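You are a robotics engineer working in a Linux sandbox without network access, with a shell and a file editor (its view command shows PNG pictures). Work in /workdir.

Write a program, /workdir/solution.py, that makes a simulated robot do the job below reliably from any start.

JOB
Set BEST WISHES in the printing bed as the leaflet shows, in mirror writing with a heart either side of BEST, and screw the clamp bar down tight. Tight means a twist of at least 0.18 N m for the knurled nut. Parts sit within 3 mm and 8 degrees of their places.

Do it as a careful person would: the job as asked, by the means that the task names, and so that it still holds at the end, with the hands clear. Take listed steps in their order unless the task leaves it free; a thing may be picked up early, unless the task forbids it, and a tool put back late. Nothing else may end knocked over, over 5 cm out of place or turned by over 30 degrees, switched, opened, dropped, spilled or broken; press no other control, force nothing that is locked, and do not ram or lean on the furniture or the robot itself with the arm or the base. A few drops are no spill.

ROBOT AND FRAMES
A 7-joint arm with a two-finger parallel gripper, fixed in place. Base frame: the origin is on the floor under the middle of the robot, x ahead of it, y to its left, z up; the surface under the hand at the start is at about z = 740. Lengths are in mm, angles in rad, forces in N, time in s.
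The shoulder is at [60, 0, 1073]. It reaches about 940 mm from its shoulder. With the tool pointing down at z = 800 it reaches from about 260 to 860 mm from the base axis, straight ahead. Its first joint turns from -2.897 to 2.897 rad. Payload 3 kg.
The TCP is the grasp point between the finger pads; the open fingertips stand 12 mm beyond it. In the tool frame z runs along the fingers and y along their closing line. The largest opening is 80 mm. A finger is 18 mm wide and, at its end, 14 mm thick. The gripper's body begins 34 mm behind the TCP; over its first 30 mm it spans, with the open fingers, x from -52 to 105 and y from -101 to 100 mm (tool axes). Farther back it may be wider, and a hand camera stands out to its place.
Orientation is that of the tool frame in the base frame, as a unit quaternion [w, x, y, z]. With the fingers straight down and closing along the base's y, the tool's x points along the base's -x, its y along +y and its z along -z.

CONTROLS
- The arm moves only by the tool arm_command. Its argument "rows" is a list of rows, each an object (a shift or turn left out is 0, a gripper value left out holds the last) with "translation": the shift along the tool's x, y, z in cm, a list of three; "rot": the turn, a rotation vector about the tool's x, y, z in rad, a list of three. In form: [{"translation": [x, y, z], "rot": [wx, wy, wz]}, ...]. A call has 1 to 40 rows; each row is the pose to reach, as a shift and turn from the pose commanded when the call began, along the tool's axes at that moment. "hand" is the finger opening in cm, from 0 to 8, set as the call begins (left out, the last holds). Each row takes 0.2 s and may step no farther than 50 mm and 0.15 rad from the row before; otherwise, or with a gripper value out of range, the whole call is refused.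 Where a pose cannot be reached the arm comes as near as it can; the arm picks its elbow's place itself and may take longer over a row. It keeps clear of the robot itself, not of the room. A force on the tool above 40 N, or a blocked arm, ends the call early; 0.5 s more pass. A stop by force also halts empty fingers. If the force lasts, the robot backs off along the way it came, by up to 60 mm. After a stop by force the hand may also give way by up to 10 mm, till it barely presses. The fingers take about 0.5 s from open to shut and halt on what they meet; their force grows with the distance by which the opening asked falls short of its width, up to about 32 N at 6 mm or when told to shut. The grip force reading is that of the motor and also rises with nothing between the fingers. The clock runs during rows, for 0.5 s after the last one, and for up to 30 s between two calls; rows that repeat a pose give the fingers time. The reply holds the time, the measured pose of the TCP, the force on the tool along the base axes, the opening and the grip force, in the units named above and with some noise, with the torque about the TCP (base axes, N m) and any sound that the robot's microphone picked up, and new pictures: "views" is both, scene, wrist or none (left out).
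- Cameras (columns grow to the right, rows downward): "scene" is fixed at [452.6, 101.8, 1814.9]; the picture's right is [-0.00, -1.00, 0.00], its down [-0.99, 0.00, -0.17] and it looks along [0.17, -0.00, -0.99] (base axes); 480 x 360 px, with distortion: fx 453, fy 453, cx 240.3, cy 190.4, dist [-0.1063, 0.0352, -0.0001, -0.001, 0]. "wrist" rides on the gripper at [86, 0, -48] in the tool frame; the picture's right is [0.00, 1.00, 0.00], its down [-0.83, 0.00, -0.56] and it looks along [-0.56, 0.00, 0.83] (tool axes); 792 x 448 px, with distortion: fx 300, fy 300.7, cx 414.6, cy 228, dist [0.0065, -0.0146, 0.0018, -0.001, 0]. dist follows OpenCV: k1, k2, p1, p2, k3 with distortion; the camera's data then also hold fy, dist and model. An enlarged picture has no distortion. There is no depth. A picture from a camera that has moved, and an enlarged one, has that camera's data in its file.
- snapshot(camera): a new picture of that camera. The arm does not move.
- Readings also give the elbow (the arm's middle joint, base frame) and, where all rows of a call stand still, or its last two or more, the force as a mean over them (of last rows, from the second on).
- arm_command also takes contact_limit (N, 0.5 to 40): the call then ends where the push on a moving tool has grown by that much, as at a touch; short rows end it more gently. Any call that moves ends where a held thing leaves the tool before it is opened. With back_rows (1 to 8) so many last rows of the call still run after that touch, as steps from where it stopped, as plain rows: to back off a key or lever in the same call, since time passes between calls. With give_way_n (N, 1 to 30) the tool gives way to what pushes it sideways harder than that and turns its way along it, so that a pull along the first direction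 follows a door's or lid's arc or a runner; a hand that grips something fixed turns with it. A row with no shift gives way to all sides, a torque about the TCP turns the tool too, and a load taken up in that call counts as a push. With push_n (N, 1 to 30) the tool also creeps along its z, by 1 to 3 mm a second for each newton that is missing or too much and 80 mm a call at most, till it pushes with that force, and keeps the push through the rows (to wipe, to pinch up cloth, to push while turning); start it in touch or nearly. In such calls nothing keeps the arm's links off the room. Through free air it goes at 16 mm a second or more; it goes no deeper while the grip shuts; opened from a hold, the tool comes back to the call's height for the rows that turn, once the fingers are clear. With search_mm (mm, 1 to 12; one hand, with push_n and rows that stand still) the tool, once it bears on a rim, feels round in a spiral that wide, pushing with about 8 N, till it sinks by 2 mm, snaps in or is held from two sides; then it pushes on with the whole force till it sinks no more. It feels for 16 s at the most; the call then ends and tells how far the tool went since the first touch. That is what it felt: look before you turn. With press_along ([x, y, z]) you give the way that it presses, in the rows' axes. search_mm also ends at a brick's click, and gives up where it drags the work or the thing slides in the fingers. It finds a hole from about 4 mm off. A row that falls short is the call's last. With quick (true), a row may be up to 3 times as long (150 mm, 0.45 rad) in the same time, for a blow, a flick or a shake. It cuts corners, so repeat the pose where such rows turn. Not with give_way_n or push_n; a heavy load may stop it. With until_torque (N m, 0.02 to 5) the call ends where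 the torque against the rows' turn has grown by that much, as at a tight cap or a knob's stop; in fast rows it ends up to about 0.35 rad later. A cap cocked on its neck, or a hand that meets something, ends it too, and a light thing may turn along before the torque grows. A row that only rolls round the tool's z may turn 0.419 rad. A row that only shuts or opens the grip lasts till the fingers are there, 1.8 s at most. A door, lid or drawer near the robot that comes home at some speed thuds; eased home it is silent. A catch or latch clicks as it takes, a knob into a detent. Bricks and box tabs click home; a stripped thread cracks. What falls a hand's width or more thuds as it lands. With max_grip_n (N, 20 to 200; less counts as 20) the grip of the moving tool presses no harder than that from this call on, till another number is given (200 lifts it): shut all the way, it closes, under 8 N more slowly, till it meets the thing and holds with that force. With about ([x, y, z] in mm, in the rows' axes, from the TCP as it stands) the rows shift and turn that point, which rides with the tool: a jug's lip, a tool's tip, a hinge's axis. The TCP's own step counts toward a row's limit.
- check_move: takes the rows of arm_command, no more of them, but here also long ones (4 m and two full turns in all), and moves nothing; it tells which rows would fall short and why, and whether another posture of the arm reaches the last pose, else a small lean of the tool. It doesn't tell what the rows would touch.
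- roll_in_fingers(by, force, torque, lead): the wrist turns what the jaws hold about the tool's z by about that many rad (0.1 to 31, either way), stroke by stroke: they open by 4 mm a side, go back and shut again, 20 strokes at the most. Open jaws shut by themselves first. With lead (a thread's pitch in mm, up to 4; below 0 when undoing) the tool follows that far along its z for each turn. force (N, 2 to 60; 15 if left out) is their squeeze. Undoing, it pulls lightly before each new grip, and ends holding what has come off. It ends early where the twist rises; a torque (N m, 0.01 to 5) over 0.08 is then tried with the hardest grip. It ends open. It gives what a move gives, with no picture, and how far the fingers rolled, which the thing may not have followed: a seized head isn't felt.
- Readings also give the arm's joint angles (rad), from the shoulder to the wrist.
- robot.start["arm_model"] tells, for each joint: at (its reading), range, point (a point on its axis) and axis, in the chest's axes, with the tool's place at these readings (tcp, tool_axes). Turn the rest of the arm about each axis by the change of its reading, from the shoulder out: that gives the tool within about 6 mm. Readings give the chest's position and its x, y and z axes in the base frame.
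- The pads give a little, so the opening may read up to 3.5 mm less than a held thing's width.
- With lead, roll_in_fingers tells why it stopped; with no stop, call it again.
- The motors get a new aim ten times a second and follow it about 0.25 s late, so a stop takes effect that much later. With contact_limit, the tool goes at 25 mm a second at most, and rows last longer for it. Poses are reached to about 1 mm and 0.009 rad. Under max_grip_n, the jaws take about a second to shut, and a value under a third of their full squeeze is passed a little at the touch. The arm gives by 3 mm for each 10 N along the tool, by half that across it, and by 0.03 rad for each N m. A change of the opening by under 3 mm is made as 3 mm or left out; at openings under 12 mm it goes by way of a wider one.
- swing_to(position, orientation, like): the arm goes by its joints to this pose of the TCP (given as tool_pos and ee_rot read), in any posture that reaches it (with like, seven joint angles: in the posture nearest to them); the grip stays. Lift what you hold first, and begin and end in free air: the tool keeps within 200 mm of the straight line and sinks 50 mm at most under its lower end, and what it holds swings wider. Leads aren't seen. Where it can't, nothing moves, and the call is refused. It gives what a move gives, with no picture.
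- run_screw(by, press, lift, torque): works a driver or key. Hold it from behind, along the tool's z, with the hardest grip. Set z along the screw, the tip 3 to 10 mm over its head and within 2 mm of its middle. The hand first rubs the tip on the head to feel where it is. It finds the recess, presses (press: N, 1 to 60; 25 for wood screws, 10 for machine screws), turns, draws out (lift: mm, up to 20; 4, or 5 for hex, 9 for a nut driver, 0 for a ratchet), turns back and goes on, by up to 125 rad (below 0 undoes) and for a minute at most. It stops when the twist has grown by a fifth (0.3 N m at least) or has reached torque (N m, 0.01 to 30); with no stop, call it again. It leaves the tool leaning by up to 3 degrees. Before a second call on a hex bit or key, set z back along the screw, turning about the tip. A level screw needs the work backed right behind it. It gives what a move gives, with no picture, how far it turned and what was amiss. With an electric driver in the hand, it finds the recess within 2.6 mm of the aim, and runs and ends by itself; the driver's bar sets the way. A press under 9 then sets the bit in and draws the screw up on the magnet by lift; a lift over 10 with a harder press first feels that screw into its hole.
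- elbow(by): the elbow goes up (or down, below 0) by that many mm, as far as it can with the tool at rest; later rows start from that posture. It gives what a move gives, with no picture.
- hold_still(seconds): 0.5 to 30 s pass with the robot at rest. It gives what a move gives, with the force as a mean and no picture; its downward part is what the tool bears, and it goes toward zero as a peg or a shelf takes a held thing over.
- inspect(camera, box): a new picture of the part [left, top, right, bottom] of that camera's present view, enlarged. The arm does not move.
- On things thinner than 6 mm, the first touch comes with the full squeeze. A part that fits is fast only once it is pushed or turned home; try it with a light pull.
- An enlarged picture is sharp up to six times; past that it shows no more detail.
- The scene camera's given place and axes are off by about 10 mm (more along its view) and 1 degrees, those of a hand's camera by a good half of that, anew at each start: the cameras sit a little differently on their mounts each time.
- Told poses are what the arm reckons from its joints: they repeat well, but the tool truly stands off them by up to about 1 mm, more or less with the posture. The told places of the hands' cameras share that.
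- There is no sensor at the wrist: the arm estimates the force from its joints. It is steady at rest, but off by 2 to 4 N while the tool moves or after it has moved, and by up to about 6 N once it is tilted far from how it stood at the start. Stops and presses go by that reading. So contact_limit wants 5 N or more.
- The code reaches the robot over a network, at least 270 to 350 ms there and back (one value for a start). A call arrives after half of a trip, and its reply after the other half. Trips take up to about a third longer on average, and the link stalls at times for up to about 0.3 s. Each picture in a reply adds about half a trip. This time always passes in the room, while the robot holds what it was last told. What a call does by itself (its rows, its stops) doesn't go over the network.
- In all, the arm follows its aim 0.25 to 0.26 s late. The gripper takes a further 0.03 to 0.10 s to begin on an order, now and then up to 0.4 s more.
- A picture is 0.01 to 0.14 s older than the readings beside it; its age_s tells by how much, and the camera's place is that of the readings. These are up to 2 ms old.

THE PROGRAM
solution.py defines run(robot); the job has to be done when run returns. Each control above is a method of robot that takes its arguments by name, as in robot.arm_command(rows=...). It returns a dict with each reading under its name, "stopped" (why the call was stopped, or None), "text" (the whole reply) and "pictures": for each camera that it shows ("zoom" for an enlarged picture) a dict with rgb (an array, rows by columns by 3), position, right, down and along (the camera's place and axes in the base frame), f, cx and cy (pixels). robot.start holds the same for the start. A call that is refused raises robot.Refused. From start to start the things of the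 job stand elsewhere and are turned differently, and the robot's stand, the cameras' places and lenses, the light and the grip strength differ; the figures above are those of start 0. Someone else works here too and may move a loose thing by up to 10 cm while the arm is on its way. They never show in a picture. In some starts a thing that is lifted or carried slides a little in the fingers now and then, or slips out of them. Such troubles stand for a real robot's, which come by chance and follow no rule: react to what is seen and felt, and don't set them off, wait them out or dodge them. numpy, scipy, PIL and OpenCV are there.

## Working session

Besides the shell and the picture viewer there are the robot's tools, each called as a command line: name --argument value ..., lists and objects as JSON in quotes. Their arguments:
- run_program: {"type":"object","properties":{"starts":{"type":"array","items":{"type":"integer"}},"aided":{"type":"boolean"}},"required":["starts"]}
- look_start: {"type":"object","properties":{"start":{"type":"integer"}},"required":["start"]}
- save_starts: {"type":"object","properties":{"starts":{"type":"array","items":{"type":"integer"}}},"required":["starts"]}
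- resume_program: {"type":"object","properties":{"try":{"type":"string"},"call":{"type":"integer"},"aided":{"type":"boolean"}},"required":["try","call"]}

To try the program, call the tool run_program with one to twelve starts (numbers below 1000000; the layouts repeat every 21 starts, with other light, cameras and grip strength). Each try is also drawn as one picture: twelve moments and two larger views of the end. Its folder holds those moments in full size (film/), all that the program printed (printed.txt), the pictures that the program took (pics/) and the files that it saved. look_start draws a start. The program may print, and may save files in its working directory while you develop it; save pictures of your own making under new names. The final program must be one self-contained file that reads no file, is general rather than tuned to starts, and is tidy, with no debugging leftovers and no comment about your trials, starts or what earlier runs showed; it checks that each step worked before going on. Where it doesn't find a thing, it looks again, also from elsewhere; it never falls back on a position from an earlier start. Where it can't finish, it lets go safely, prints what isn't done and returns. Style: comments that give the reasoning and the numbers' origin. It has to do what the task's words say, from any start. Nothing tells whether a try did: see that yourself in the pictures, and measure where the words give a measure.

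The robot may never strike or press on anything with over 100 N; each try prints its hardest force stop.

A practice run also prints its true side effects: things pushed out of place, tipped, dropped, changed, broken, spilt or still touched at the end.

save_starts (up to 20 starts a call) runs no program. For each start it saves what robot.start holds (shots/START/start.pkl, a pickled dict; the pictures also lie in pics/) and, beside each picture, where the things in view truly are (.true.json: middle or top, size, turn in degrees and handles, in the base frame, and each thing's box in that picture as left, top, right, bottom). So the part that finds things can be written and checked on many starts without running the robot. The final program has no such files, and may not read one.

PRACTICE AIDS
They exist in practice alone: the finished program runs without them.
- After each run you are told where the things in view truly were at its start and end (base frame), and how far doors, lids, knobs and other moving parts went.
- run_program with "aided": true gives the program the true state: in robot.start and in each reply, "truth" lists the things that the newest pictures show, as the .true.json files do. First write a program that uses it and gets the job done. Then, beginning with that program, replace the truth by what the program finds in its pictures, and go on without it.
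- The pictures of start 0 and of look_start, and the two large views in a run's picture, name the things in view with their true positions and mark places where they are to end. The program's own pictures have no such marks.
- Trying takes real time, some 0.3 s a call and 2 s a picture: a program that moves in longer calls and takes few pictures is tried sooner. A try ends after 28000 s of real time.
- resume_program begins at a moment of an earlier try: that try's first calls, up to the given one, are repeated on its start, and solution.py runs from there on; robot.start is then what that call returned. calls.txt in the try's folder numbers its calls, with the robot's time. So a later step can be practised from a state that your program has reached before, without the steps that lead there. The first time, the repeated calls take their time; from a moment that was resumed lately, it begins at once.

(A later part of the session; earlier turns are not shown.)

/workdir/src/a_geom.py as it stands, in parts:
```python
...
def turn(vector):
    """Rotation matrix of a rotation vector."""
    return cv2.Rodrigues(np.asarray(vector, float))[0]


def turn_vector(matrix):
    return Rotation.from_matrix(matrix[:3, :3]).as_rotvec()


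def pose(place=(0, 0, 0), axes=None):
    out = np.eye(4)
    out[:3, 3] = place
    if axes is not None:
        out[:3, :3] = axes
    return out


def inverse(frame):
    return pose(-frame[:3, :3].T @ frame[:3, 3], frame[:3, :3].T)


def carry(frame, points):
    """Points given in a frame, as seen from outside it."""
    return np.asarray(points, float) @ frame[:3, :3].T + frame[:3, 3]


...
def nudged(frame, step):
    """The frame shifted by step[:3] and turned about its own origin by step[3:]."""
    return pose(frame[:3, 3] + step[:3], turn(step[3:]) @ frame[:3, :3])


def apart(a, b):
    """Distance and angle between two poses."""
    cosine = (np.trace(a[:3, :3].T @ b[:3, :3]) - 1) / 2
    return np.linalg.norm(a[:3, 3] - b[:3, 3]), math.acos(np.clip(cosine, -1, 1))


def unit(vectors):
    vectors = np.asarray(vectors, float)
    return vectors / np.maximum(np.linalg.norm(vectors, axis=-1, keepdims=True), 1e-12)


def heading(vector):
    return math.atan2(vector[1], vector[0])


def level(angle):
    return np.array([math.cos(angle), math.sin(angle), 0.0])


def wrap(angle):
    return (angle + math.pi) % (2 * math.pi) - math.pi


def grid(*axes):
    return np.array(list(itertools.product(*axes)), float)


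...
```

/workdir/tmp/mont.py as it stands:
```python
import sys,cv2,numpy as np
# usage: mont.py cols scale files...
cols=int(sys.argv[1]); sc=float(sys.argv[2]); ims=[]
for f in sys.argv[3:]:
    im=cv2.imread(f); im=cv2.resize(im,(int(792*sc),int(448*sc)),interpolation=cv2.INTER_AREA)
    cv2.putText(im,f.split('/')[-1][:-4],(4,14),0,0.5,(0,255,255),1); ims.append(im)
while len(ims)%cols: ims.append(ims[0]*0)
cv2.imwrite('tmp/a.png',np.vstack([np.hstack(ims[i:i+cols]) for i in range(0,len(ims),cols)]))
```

```bash
cd /workdir
cat > src/d_arm.py <<'E'
# ---------------------------------------------------------------------------
# The arm: its kinematics, and moves given as poses in the base frame.
# ---------------------------------------------------------------------------

DOWN = np.diag([-1.0, 1.0, -1.0])   # fingers down, camera on the side of the robot
JOINT_MARGIN = 0.07                 # rad kept from the end of each joint's range
LEAST_BEND = 0.74                   # the elbow is stretched at 0.47; this keeps 7 mm of reach


class Setback(Exception):
    """A step didn't work; it can be tried again after a new look."""


class Dropped(Setback):
    """The carried thing is no longer in the fingers."""


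class Chain:
    """The arm's joints after robot.start["arm_model"], for many postures at once."""

    def __init__(self, start):
        model = start["arm_model"]
        chest = pose(start["chest position"], np.array(start["chest axes"]).T)
        self.at = np.array(model["at"])
        self.low, self.high = np.array(model["range"]).T + [[JOINT_MARGIN], [-JOINT_MARGIN]]
        self.low[3] = LEAST_BEND
        self.points = carry(chest, model["point"])
        self.axes = unit(model["axis"]) @ chest[:3, :3].T
        self.tool = chest @ pose(model["tcp"], squared(np.array(model["tool_axes"]).T))
        self.cross = np.cross(np.eye(3), self.axes[:, None])

    def forward(self, joints):
        """The tool's poses, and a point on each joint's axis with that axis."""
        angle = (np.atleast_2d(joints) - self.at)[..., None, None]
        links = np.tile(np.eye(4), (len(angle), 7, 1, 1))
        links[..., :3, :3] += (np.sin(angle) * self.cross
                               + (1 - np.cos(angle)) * (self.cross @ self.cross))
        links[..., :3, 3] = self.points - np.einsum("njab,jb->nja", links[..., :3, :3], self.points)
        for j in range(1, 7):
            links[:, j] = links[:, j - 1] @ links[:, j]
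        points = np.einsum("njab,jb->nja", links[..., :3, :3], self.points) + links[..., :3, 3]
        axes = np.einsum("njab,jb->nja", links[..., :3, :3], self.axes)
        return links[:, 6] @ self.tool, points, axes

    def step(self, joints, goals, wish):
        """One least-squares step toward the goals, with the spare freedom spent on wish.
        Also gives the error before the step: 300 mm count as much as 1 rad."""
        tools, points, axes = self.forward(joints)
        twist = Rotation.from_matrix(goals[:, :3, :3] @ tools[:, :3, :3].transpose(0, 2, 1))
        error = np.c_[(goals - tools)[:, :3, 3] / 300, twist.as_rotvec()]
        rates = np.concatenate([np.cross(axes, tools[:, None, :3, 3] - points) / 300, axes], axis=2)
        solver = rates @ np.linalg.inv(rates.transpose(0, 2, 1) @ rates + 1e-4 * np.eye(6))
        move = wish + np.einsum("njk,nk->nj", solver, error - np.einsum("njk,nj->nk", rates, wish))
        move /= np.maximum(np.abs(move).max(axis=1, keepdims=True) / 0.4, 1)
        return joints + move, np.linalg.norm(error, axis=1)

    def solve(self, goals):
        """Postures with the elbow up for these poses, and how strained each is (inf: none)."""
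        goals = np.asarray(goals)
        joints = np.tile([0, 0.6, 0, 1.8, 0, 0.8, 0.0], (len(goals), 1))
        joints[:, 0] = np.arctan2(goals[:, 1, 3], goals[:, 0, 3] - self.points[0, 0])
        rest = self.forward(joints)[0][:, :3, :3].transpose(0, 2, 1) @ goals[:, :3, :3]
        roll = np.arctan2(rest[:, 1, 0] - rest[:, 0, 1], rest[:, 0, 0] + rest[:, 1, 1])
        middle = (self.low[6] + self.high[6]) / 2
        joints[:, 6] = wrap(roll - middle) + middle
        for count in range(30):
            wish = 0.5 * (np.maximum(self.low + 0.25 - joints, 0)
                          - np.maximum(joints - self.high + 0.25, 0))
            wish[:, 2] -= 0.25 * joints[:, 2]
            joints, error = self.step(joints, goals, wish * (count < 24))
            joints = np.clip(joints, self.low, self.high)
        room = np.minimum(joints - self.low, self.high - joints)
        strain = np.maximum(0.3 - room, 0).sum(axis=1) * 3 + 0.3 * np.abs(joints[:, 2])
        return joints, np.where(error < 0.003, strain, np.inf)

    def follow(self, joints, path):
        """The postures along a path of close poses, moving the joints least as the robot does;
        None if a joint would run out of its range."""
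        joints, out = np.array([joints], float), []
        low = np.minimum(self.low - 0.04, joints[0] - 0.02)
        high = np.maximum(self.high + 0.04, joints[0] + 0.02)
        for goal in path:
            for _ in range(3):
                joints, error = self.step(joints, goal[None], 0 * joints)
            if error[0] > 0.005 or (joints < low).any() or (joints > high).any():
                return None
            out.append(joints[0])
        return np.array(out)


def between(a, b, reach=45.0, angle=0.135):
    """Poses on the straight way from a to b (b included), at most this far apart; a row may
    step 50 mm and 0.15 rad."""
    twist = turn_vector(b[:3, :3] @ a[:3, :3].T)
    way = np.r_[b[:3, 3] - a[:3, 3], twist]
    count = max(1, math.ceil(np.linalg.norm(way[:3]) / reach),
                math.ceil(np.linalg.norm(twist) / angle))
    return [nudged(a, way * k / count) for k in range(1, count + 1)]


def through(poses, **pace):
    return [p for a, b in zip(poses, poses[1:]) for p in between(a, b, **pace)]


class Arm:
    """Sends poses as rows. Rows count from the commanded pose, which the robot doesn't tell
    and which its sticking joints miss by up to 1 mm, so a Kalman filter keeps track of it."""

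    SCATTER = np.diag([0.5 ** 2] * 3 + [0.004 ** 2] * 3)

    def __init__(self, robot):
        self.robot = robot
        self.chain = Chain(robot.start)
        self.read(robot.start)
        self.aim, self.doubt = self.tool, self.SCATTER

    def read(self, reply):
        self.reply = reply
        w, x, y, z = reply["ee_rot"]
        self.tool = pose(reply["tool_pos"], Rotation.from_quat([x, y, z, w]).as_matrix())
        self.joints = np.array(reply["joint angles"])
        self.gap = reply["finger_gap"]
        return reply

    def restart(self, reply):
        """After a stop or one of the robot's own motions, the command is the measured pose."""
        self.read(reply)
        self.aim, self.doubt = self.tool, self.SCATTER
        return reply

    def run(self, path, **options):
        """Goes through poses that are a row apart. Gives the reason of a stop, or None."""
        path = list(path)
        while path:
            # A call has 40 rows at most, and its turns have to stay under half a circle.
            count = 1
            while count < min(len(path), 40) and apart(self.aim, path[count])[1] < 2.8:
                count += 1
            part, path = path[:count], path[count:]
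            steps = [inverse(self.aim) @ goal for goal in part]
            rows = [{"translation": (step[:3, 3] / 10).tolist(), "rot": turn_vector(step).tolist()}
                    for step in steps]
            reply = self.read(self.robot.arm_command(rows=rows, **options))
            if reply["stopped"] or apart(self.tool, part[-1])[0] > 8:
                self.restart(reply)
                return reply["stopped"] or "the arm fell short"
            self.track(part[-1], touching="contact_limit" in options)
        return None

    def track(self, goal, touching):
        spread = np.eye(6)
        spread[:3, 3:] = np.cross(goal[:3, 3] - self.aim[:3, 3], np.eye(3))
        self.aim = goal
        self.doubt = spread @ self.doubt @ spread.T + 0.01 * self.SCATTER
        if not touching:
            gain = self.doubt @ np.linalg.inv(self.doubt + self.SCATTER)
            miss = np.r_[(self.tool - goal)[:3, 3], turn_vector(self.tool[:3, :3] @ goal[:3, :3].T)]
            self.aim = nudged(goal, gain @ miss)
            self.doubt = self.doubt - gain @ self.doubt

    def swing(self, goal, joints):
        x, y, z, w = Rotation.from_matrix(goal[:3, :3]).as_quat().tolist()
        try:
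            self.restart(self.robot.swing_to(position=goal[:3, 3].tolist(),
                                             orientation=[w, x, y, z], like=joints.tolist()))
        except self.robot.Refused as refusal:
            raise Setback(f"no swing: {refusal}") from refusal
E
cat >> src/a_geom.py <<'E'


def squared(matrix):
    """The rotation nearest to a matrix of rounded axes."""
    u, _, vt = np.linalg.svd(matrix)
    return u @ vt
E
cat > tmp/collect.py <<'E'
def run(robot):
    import json
    arm=Arm(robot); ch=arm.chain
    def told(p): return pose(p['position'],squared(np.array([p['right'],p['down'],p['along']]).T))
    M=inverse(arm.tool)@told(robot.start['pictures']['wrist']); w=robot.start['pictures']['wrist']
    log=[]
    def mat_of(pics):
        xs=np.arange(1200,100,-4.); ys=np.arange(1100,-600,-4.); P=grid(xs,ys,[748]); m=0
        for p in pics:
            K=np.array([[p['f'],0,p['cx']],[0,p['fy'],p['cy']],[0,0,1]]); rgb=cv2.undistort(p['rgb'],K,np.array(p['dist']))
            q=carry(inverse(told(p)),P); uv=(q[:,:2]/np.maximum(q[:,2:],1e-3)*p['f']+[p['cx'],p['cy']]).reshape(len(xs),len(ys),2).astype(np.float32)
            L=np.log(cv2.remap(cv2.GaussianBlur(rgb,(3,3),0),uv[...,0],uv[...,1],cv2.INTER_LINEAR).astype(np.float32)+6)
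            m=m|cv2.morphologyEx(((L[...,1]-L[...,0]>.2)&(L[...,1]-L[...,2]>.08)).astype(np.uint8),cv2.MORPH_OPEN,np.ones((3,3)))
        n,lab,st,_=cv2.connectedComponentsWithStats(m); k=1+st[1:,4].argmax()
        r=cv2.minAreaRect(P[(lab==k).ravel(),:2].astype(np.float32)); a=r[2] if r[1][0]<r[1][1] else r[2]-90
        return np.array([*r[0],748]),np.radians((a+90)%180-90)
    def go(G,**kw):
        q,s=ch.solve([G]); q=q[0]
        if not np.isfinite(s[0]): return False
        n=int(np.abs(q-arm.joints).max()/.1)+2
        way=list(ch.forward(np.linspace(arm.joints,q,n))[0]); way[0]=arm.aim; way[-1]=G
        for p in way[1:-1]: p[2,3]=max(p[2,3],min(way[0][2,3],G[2,3]))
        path=through(way); f=ch.follow(arm.joints,path)
        r=arm.run(path,**kw)
        print('go',G[:3,3].round(0),r,len(path),'err',(arm.tool-G)[:3,3].round(1),'q3',round(q[2],2),None if f is None else round(f[-1][2],2),arm.joints[2])
        if abs(arm.joints[2]-q[2])>.5:
            t=arm.reply['clock']; arm.swing(G,q); print('swing',arm.reply['clock']-t,(arm.tool-G)[:3,3].round(1),arm.joints,q.round(2))
        return True
    def view(T,dist,az,el,off):
        R=turn(Z*az)@turn(-Y*(el+off-0.596))@DOWN
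        d=level(az)*math.sin(el)-Z*math.cos(el)
        return pose(T-dist*d-R@M[:3,3],R)
    def zoom(P,tag):
        q=carry(inverse(arm.tool@M),P); uv=q[:,:2]/q[:,2:]*w['f']+[w['cx'],w['cy']]
        c=(uv.max(0)+uv.min(0))/2; h=min(448,max(75,np.ptp(uv[:,1]),np.ptp(uv[:,0])*448/792)); sz=np.array([h*792/448,h])
        l=np.clip(c-sz/2,0,[792,448]-sz)
        r=robot.inspect(camera='wrist',box=[int(x) for x in np.r_[l,l+sz]])
        keep(r['pictures']['zoom'],tag,r)
    def keep(p,tag,r):
        log.append(dict(tag=tag,pos=list(map(float,p['position'])),cx=float(p['cx']),cy=float(p['cy']),truth=r.get('truth')))
    c,a=mat_of(robot.start['pictures'].values())
    go(view(c,480,a,0.45,0.15),views='wrist'); p=arm.reply['pictures']['wrist']; keep(p,'over',arm.reply)
    c,a=mat_of([p]); MT=pose(c,turn(Z*(a-math.pi/2))); print('mat',c,a)
    truth=robot.start['truth']+arm.reply['truth']
    zoom(carry(MT,grid([-240,240],[180,350],[-8,270])[[0,3,4,7]]),'leaflet')
    b=[t for t in truth if t['name']=='printing bed'][0]; B=pose([*b['centre'][:2],748],turn(Z*np.radians(b['yaw'])))
    for az,el,off in((0,.55,.25),(-1.5,.35,.15),(0,.1,.2),(1.5,.6,.15),(2.6,.2,.25)):
        for e2 in(el,el-.2,el+.2):
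            if go(view(B[:3,3],290,a+az,e2,off)): zoom(carry(B,grid([-120,120],[-65,65],[8])),'bed'); break
    go(view(c,480,a,0.45,0.15))
    for i,y in enumerate((-250,-65,120)):
        for x in (-340,0,340)[::1 if i%2==0 else -1]:
            T=carry(MT,[x,y,10])
            for el in(.15,.3,.45,.6):
                if go(view(T,380,a,el,.22)): zoom(carry(MT,grid([x-195,x+195],[y-110,y+110],[10])),'tile'); break
    seen=set()
    for t in truth:
        k=tuple(t['centre'])
        if k in seen or not(t['tilt']>0 or t['foot_top_z'][0]<745 or t['name']=='clamp bar'): continue
        seen.add(k); T=np.array(k); s=125 if t['name']=='clamp bar' else 45
        for az in((0.3,) if s>100 else (-1.3,0.3,1.9)):
            for el in(.6,.8,.4):
                G=view(T,170+s,heading(T)+az,el,.1)
                if G[0,3]<800 and go(G): zoom(T+grid([-s,s],[-s,s],[0]),'close'); break
    json.dump(dict(log=log,mat=[c.tolist(),a]),open('log.json','w'))
    print(robot.check_move(rows=[{'translation':[0,0,-3]},{'translation':[-90,0,-3]}]))
    go(view(c+level(a)*60,480,a,0.6,0.0),views='wrist')
E
cat src/a_geom.py src/d_arm.py tmp/collect.py > solution.py
```

```text
(no output)
```

run_program --starts '[4]' --aided true

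```text
start 4: the program ran to its end; ended at 83 s after 41 calls; force stops 0; side effects: none; picture: runs/011_start4/film.png
truly, at the start (base frame, mm): printing bed middle [726.0, 122.0, 763.0], turned -79.0 degrees; heart block middle [608.0, 88.0, 764.0], turned 14.0 degrees; letter b block middle [738.0, 533.0, 764.0], turned 177.0 degrees; letter e block middle [655.0, 291.0, 764.0], turned -148.0 degrees; letter s block middle [505.0, -75.0, 764.0], turned -73.0 degrees; letter t block middle [636.0, -225.0, 764.0], turned -36.0 degrees; heart block middle [797.0, 279.0, 764.0], turned 7.0 degrees; letter w block middle [470.0, 120.0, 748.0], turned -72.0 degrees; letter i block middle [738.0, 495.0, 764.0], turned -87.0 degrees; letter s block middle [753.0, -70.0, 764.0], turned 85.0 degrees; letter h block middle [612.0, -154.0, 764.0], turned -71.0 degrees; letter e block middle [621.0, 198.0, 764.0], turned 86.0 degrees; letter s block middle [603.0, 239.0, 764.0], turned -15.0 degrees; clamp bar middle [497.0, 275.0, 756.0], turned -59.0 degrees; knurled nut middle [668.0, 508.0, 755.0], turned 83.0 degrees; knurled nut middle [785.0, -169.0, 755.0], turned -142.0 degrees
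truly, at the end (base frame, mm): printing bed middle [726.0, 122.0, 763.0], turned -79.0 degrees; heart block middle [608.0, 88.0, 764.0], turned 14.0 degrees; letter b block middle [738.0, 533.0, 764.0], turned 177.0 degrees; letter e block middle [655.0, 291.0, 764.0], turned -148.0 degrees; letter s block middle [505.0, -75.0, 764.0], turned -73.0 degrees; letter t block middle [636.0, -225.0, 764.0], turned -36.0 degrees; heart block middle [797.0, 279.0, 764.0], turned 7.0 degrees; letter w block middle [470.0, 120.0, 748.0], turned -72.0 degrees; letter i block middle [738.0, 495.0, 764.0], turned -87.0 degrees; letter s block middle [753.0, -70.0, 764.0], turned 85.0 degrees; letter h block middle [612.0, -154.0, 764.0], turned -71.0 degrees; letter e block middle [621.0, 198.0, 764.0], turned 86.0 degrees; letter s block middle [603.0, 239.0, 764.0], turned -15.0 degrees; clamp bar middle [497.0, 275.0, 756.0], turned -59.0 degrees; knurled nut middle [668.0, 508.0, 755.0], turned 83.0 degrees; knurled nut middle [785.0, -169.0, 755.0], turned -142.0 degrees
2 (row 2: the arm is stretched; short by 518.0 mm and 0.0 rad; no clear posture reaches the last pose from here)', 'truth': [{'name': 'printing bed', 'centre': [726.0, 122.0, 763.0], 'size': [220.0, 108.0, 31.0], 'yaw': -79.0, 'tilt': 0, 'foot_top_z': [748.0, 779.0]}, {'name': 'heart block', 'centre': [608.0, 88.0, 764.0], 'size': [16.0, 26.0, 32.0], 'yaw': 14.0, 'tilt': 0, 'foot_top_z': [748.0, 780.0]}, {'name': 'letter b block', 'centre': [738.0, 533.0, 764.0], 'size': [16.0, 26.0, 32.0], 'yaw': 177.0, 'tilt': 0, 'foot_top_z': [748.0, 780.0]}, {'name': 'letter e block', 'centre': [655.0, 291.0, 764.0], 'size': [16.0, 26.0, 32.0], 'yaw': -148.0, 'tilt': 0, 'foot_top_z': [748.0, 780.0]}, {'name': 'letter s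 block', 'centre': [505.0, -75.0, 764.0], 'size': [16.0, 26.0, 32.0], 'yaw': -73.0, 'tilt': 0, 'foot_top_z': [748.0, 780.0]}, {'name': 'letter t block', 'centre': [636.0, -225.0, 764.0], 'size': [16.0, 26.0, 32.0], 'yaw': -36.0, 'tilt': 0, 'foot_top_z': [748.0, 780.0]}, {'name': 'heart block', 'centre': [797.0, 279.0, 764.0], 'size': [16.0, 26.0, 32.0], 'yaw': 7.0, 'tilt': 0, 'foot_top_z': [748.0, 780.0]}, {'name': 'letter w block', 'centre': [470.0, 120.0, 748.0], 'size': [16.0, 26.0, 32.0], 'yaw': -72.0, 'tilt': 90, 'foot_top_z': [740.0, 756.0]}, {'name': 'letter i block', 'centre': [738.0, 495.0, 764.0], 'size': [16.0, 26.0, 32.0], 'yaw': -87.0, 'tilt': 0, 'foot_top_z': [748.0, 780.0]}, {'name': 'letter s block', 'centre': [753.0, -70.0, 764.0], 'size': [16.0, 26.0, 32.0], 'yaw': 85.0, 'tilt': 0, 'foot_top_z': [748.0, 780.0]}, {'name': 'letter h block', 'centre': [612.0, -154.0, 764.0], 'size': [16.0, 26.0, 32.0], 'yaw': -71.0, 'tilt': 0, 'foot_top_z': [748.0, 780.0]}, {'name': 'letter e block', 'centre': [621.0, 198.0, 764.0], 'size': [16.0, 26.0, 32.0], 'yaw': 86.0, 'tilt': 0, 'foot_top_z': [748.0, 780.0]}, {'name': 'letter s block', 'centre': [603.0, 239.0, 764.0], 'size': [16.0, 26.0, 32.0], 'yaw': -15.0, 'tilt': 0, 'foot_top_z': [748.0, 780.0]}, {'name': 'clamp bar', 'centre': [497.0, 275.0, 756.0], 'size': [212.0, 44.0, 17.0], 'yaw': -59.0, 'tilt': 0, 'foot_top_z': [748.0, 765.0]}, {'name': 'knurled nut', 'centre': [668.0, 508.0, 755.0], 'size': [26.0, 26.0, 14.0], 'yaw': 83.0, 'tilt': 0, 'foot_top_z': [748.0, 762.0]}, {'name': 'knurled nut', 'centre': [785.0, -169.0, 755.0], 'size': [26.0, 26.0, 14.0], 'yaw': -142.0, 'tilt': 0, 'foot_top_z': [748.0, 762.0]}], 'pictures': {}}
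go [ 541.  149. 1096.] None 7 err [-0.2 -0.4 -0.3] q3 -0.0 -0.13 -0.12
```

```bash
cd /workdir; R=runs/011_start4; cut -c1-260 $R/printed.txt; python3 tmp/mont.py 5 0.5 $(ls $R/pics/*wrist.png | sed -n 2p) $(ls $R/pics/*zoom.png)
```

```text
go [ 539.  157. 1132.] None 10 err [-0.4 -0.3  0.1] q3 -0.0 -0.24 -0.215
mat [666. 148. 748.] 0.0
go [668. 123. 965.] None 7 err [ 0.2 -0.1  0.5] q3 -0.0 -0.26 -0.239
go [725. 141. 964.] None 15 err [-0.1  0.8 -0.2] q3 0.0 -0.39 -0.408
go [765. 123. 965.] None 14 err [-0.6 -0.6 -0.4] q3 0.0 -0.15 -0.138
go [720.  51. 952.] None 17 err [ 0.5 -0.3  0.2] q3 0.01 0.12 0.093
go [709. 132. 972.] None 16 err [0.1 0.  0.4] q3 -0.0 0.19 0.206
go [ 543.  149. 1132.] None 26 err [-0.9 -0.3  0. ] q3 -0.0 0.12 0.133
go [ 432.  489. 1067.] None 13 err [ 0.7  0.7 -0.1] q3 0.0 0.42 0.41
go [ 432.  149. 1067.] None 11 err [-0.2 -0.5  0.5] q3 0.0 0.13 0.124
go [ 432. -191. 1067.] None 14 err [ 0.2 -0.1 -0.5] q3 -0.0 -0.3 -0.293
go [ 617. -191. 1067.] None 7 err [0.2 0.1 0.6] q3 -0.0 -0.25 -0.243
go [ 617.  149. 1067.] None 12 err [ 0.1 -0.2 -0.2] q3 0.0 -0.01 0.002
go [ 570.  489. 1066.] None 12 err [0.  0.1 0.6] q3 0.0 0.16 0.117
go [ 666.  489. 1043.] None 3 err [-0.3 -0.2 -0.7] q3 -0.0 0.03 0.03
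go [ 755.  149. 1066.] None 12 err [0.  0.2 0.1] q3 0.0 -0.0 0.0
go [ 755. -191. 1066.] None 10 err [ 0.2 -0.1  0.6] q3 -0.0 -0.11 -0.105
go [455. 147. 886.] None 20 err [-0.1  0.6 -0.7] q3 -0.0 -0.07 -0.049
go [443. 104. 886.] None 20 err [ 0.1 -0.4 -0.1] q3 0.0 -0.22 -0.202
go [487.  94. 886.] None 18 err [-0.6  0.1 -0.5] q3 0.0 -0.3 -0.271
go [444. 220. 960.] None 18 err [-0.5 -0.2 -0. ] q3 0.0 -0.03 -0.086
{'stopped': None, 'text': 'would fall short: row 2 (row 2: the arm is stretched; short by 518.0 mm and 0.0 rad; no clear posture reaches the last pose from here)', 'would fall short': 'row 2 (row 2: the arm is stretched; short by 518.0 mm and 0.0 rad; no clear
go [ 541.  149. 1096.] None 7 err [-0.2 -0.4 -0.3] q3 -0.0 -0.13 -0.12
```

View /workdir/tmp/a.png

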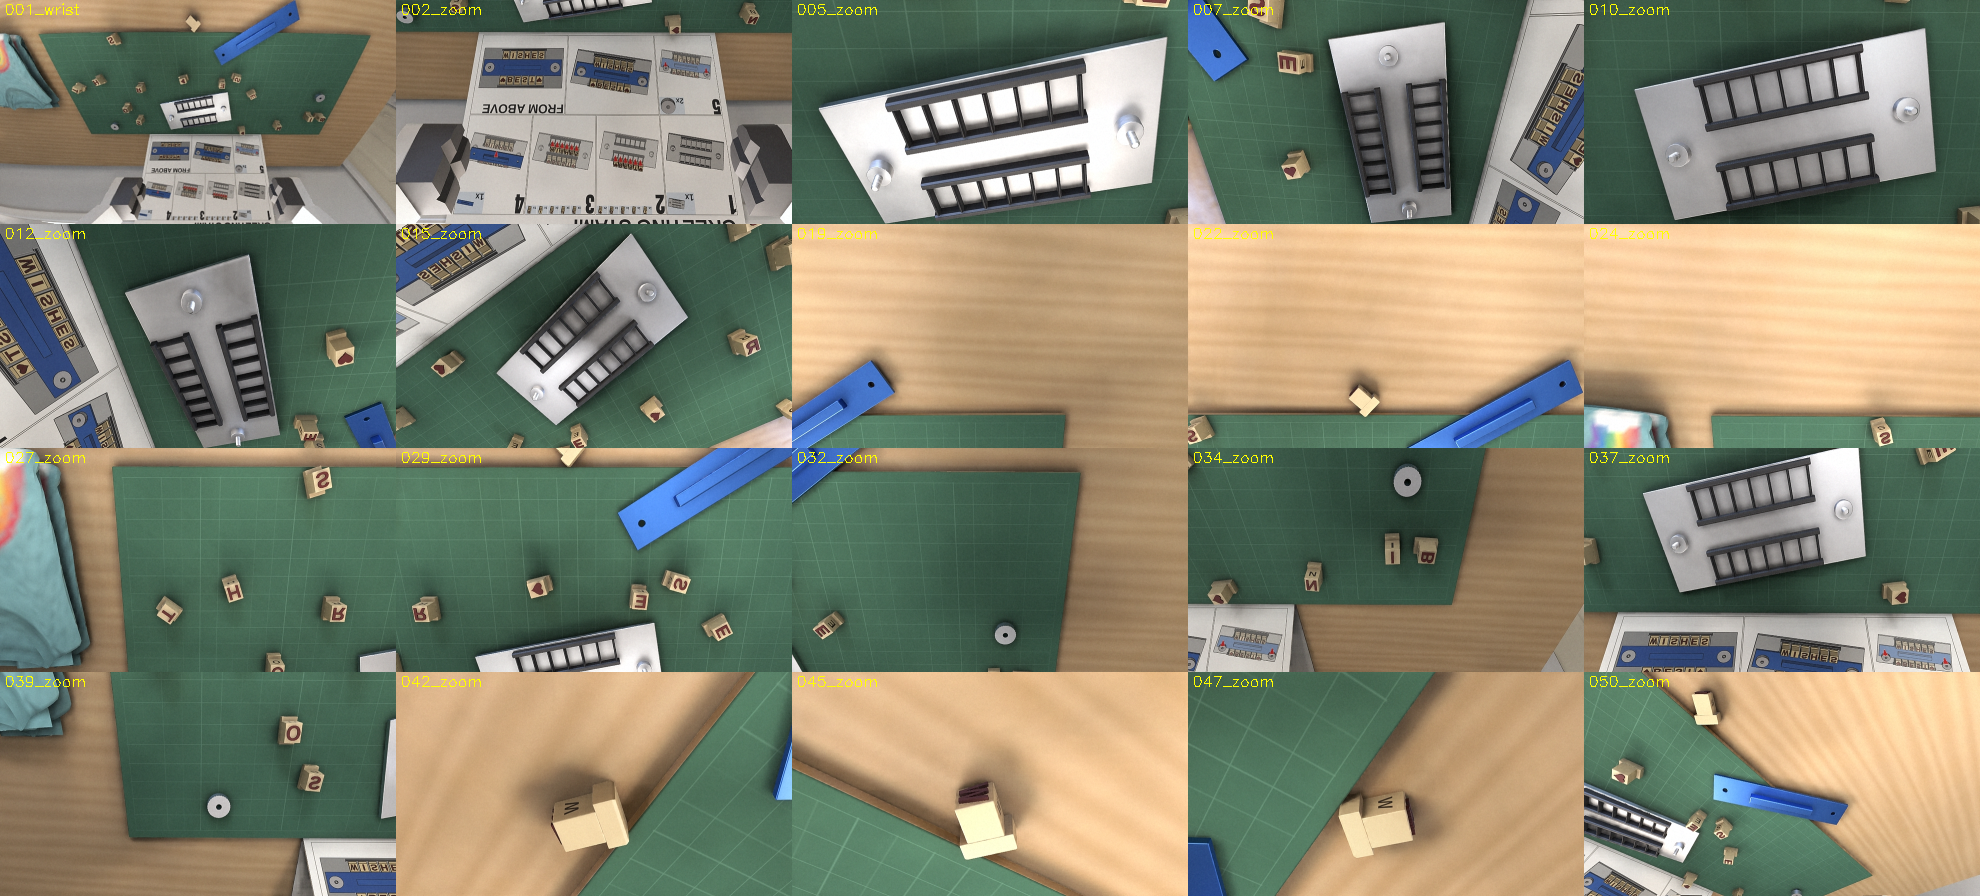

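```bash
cd /workdir
sed -i '/check_move/d; /print(.go.,/d' tmp/collect.py; cat src/a_geom.py src/d_arm.py tmp/collect.py > solution.py
```

```text
(no output)
```

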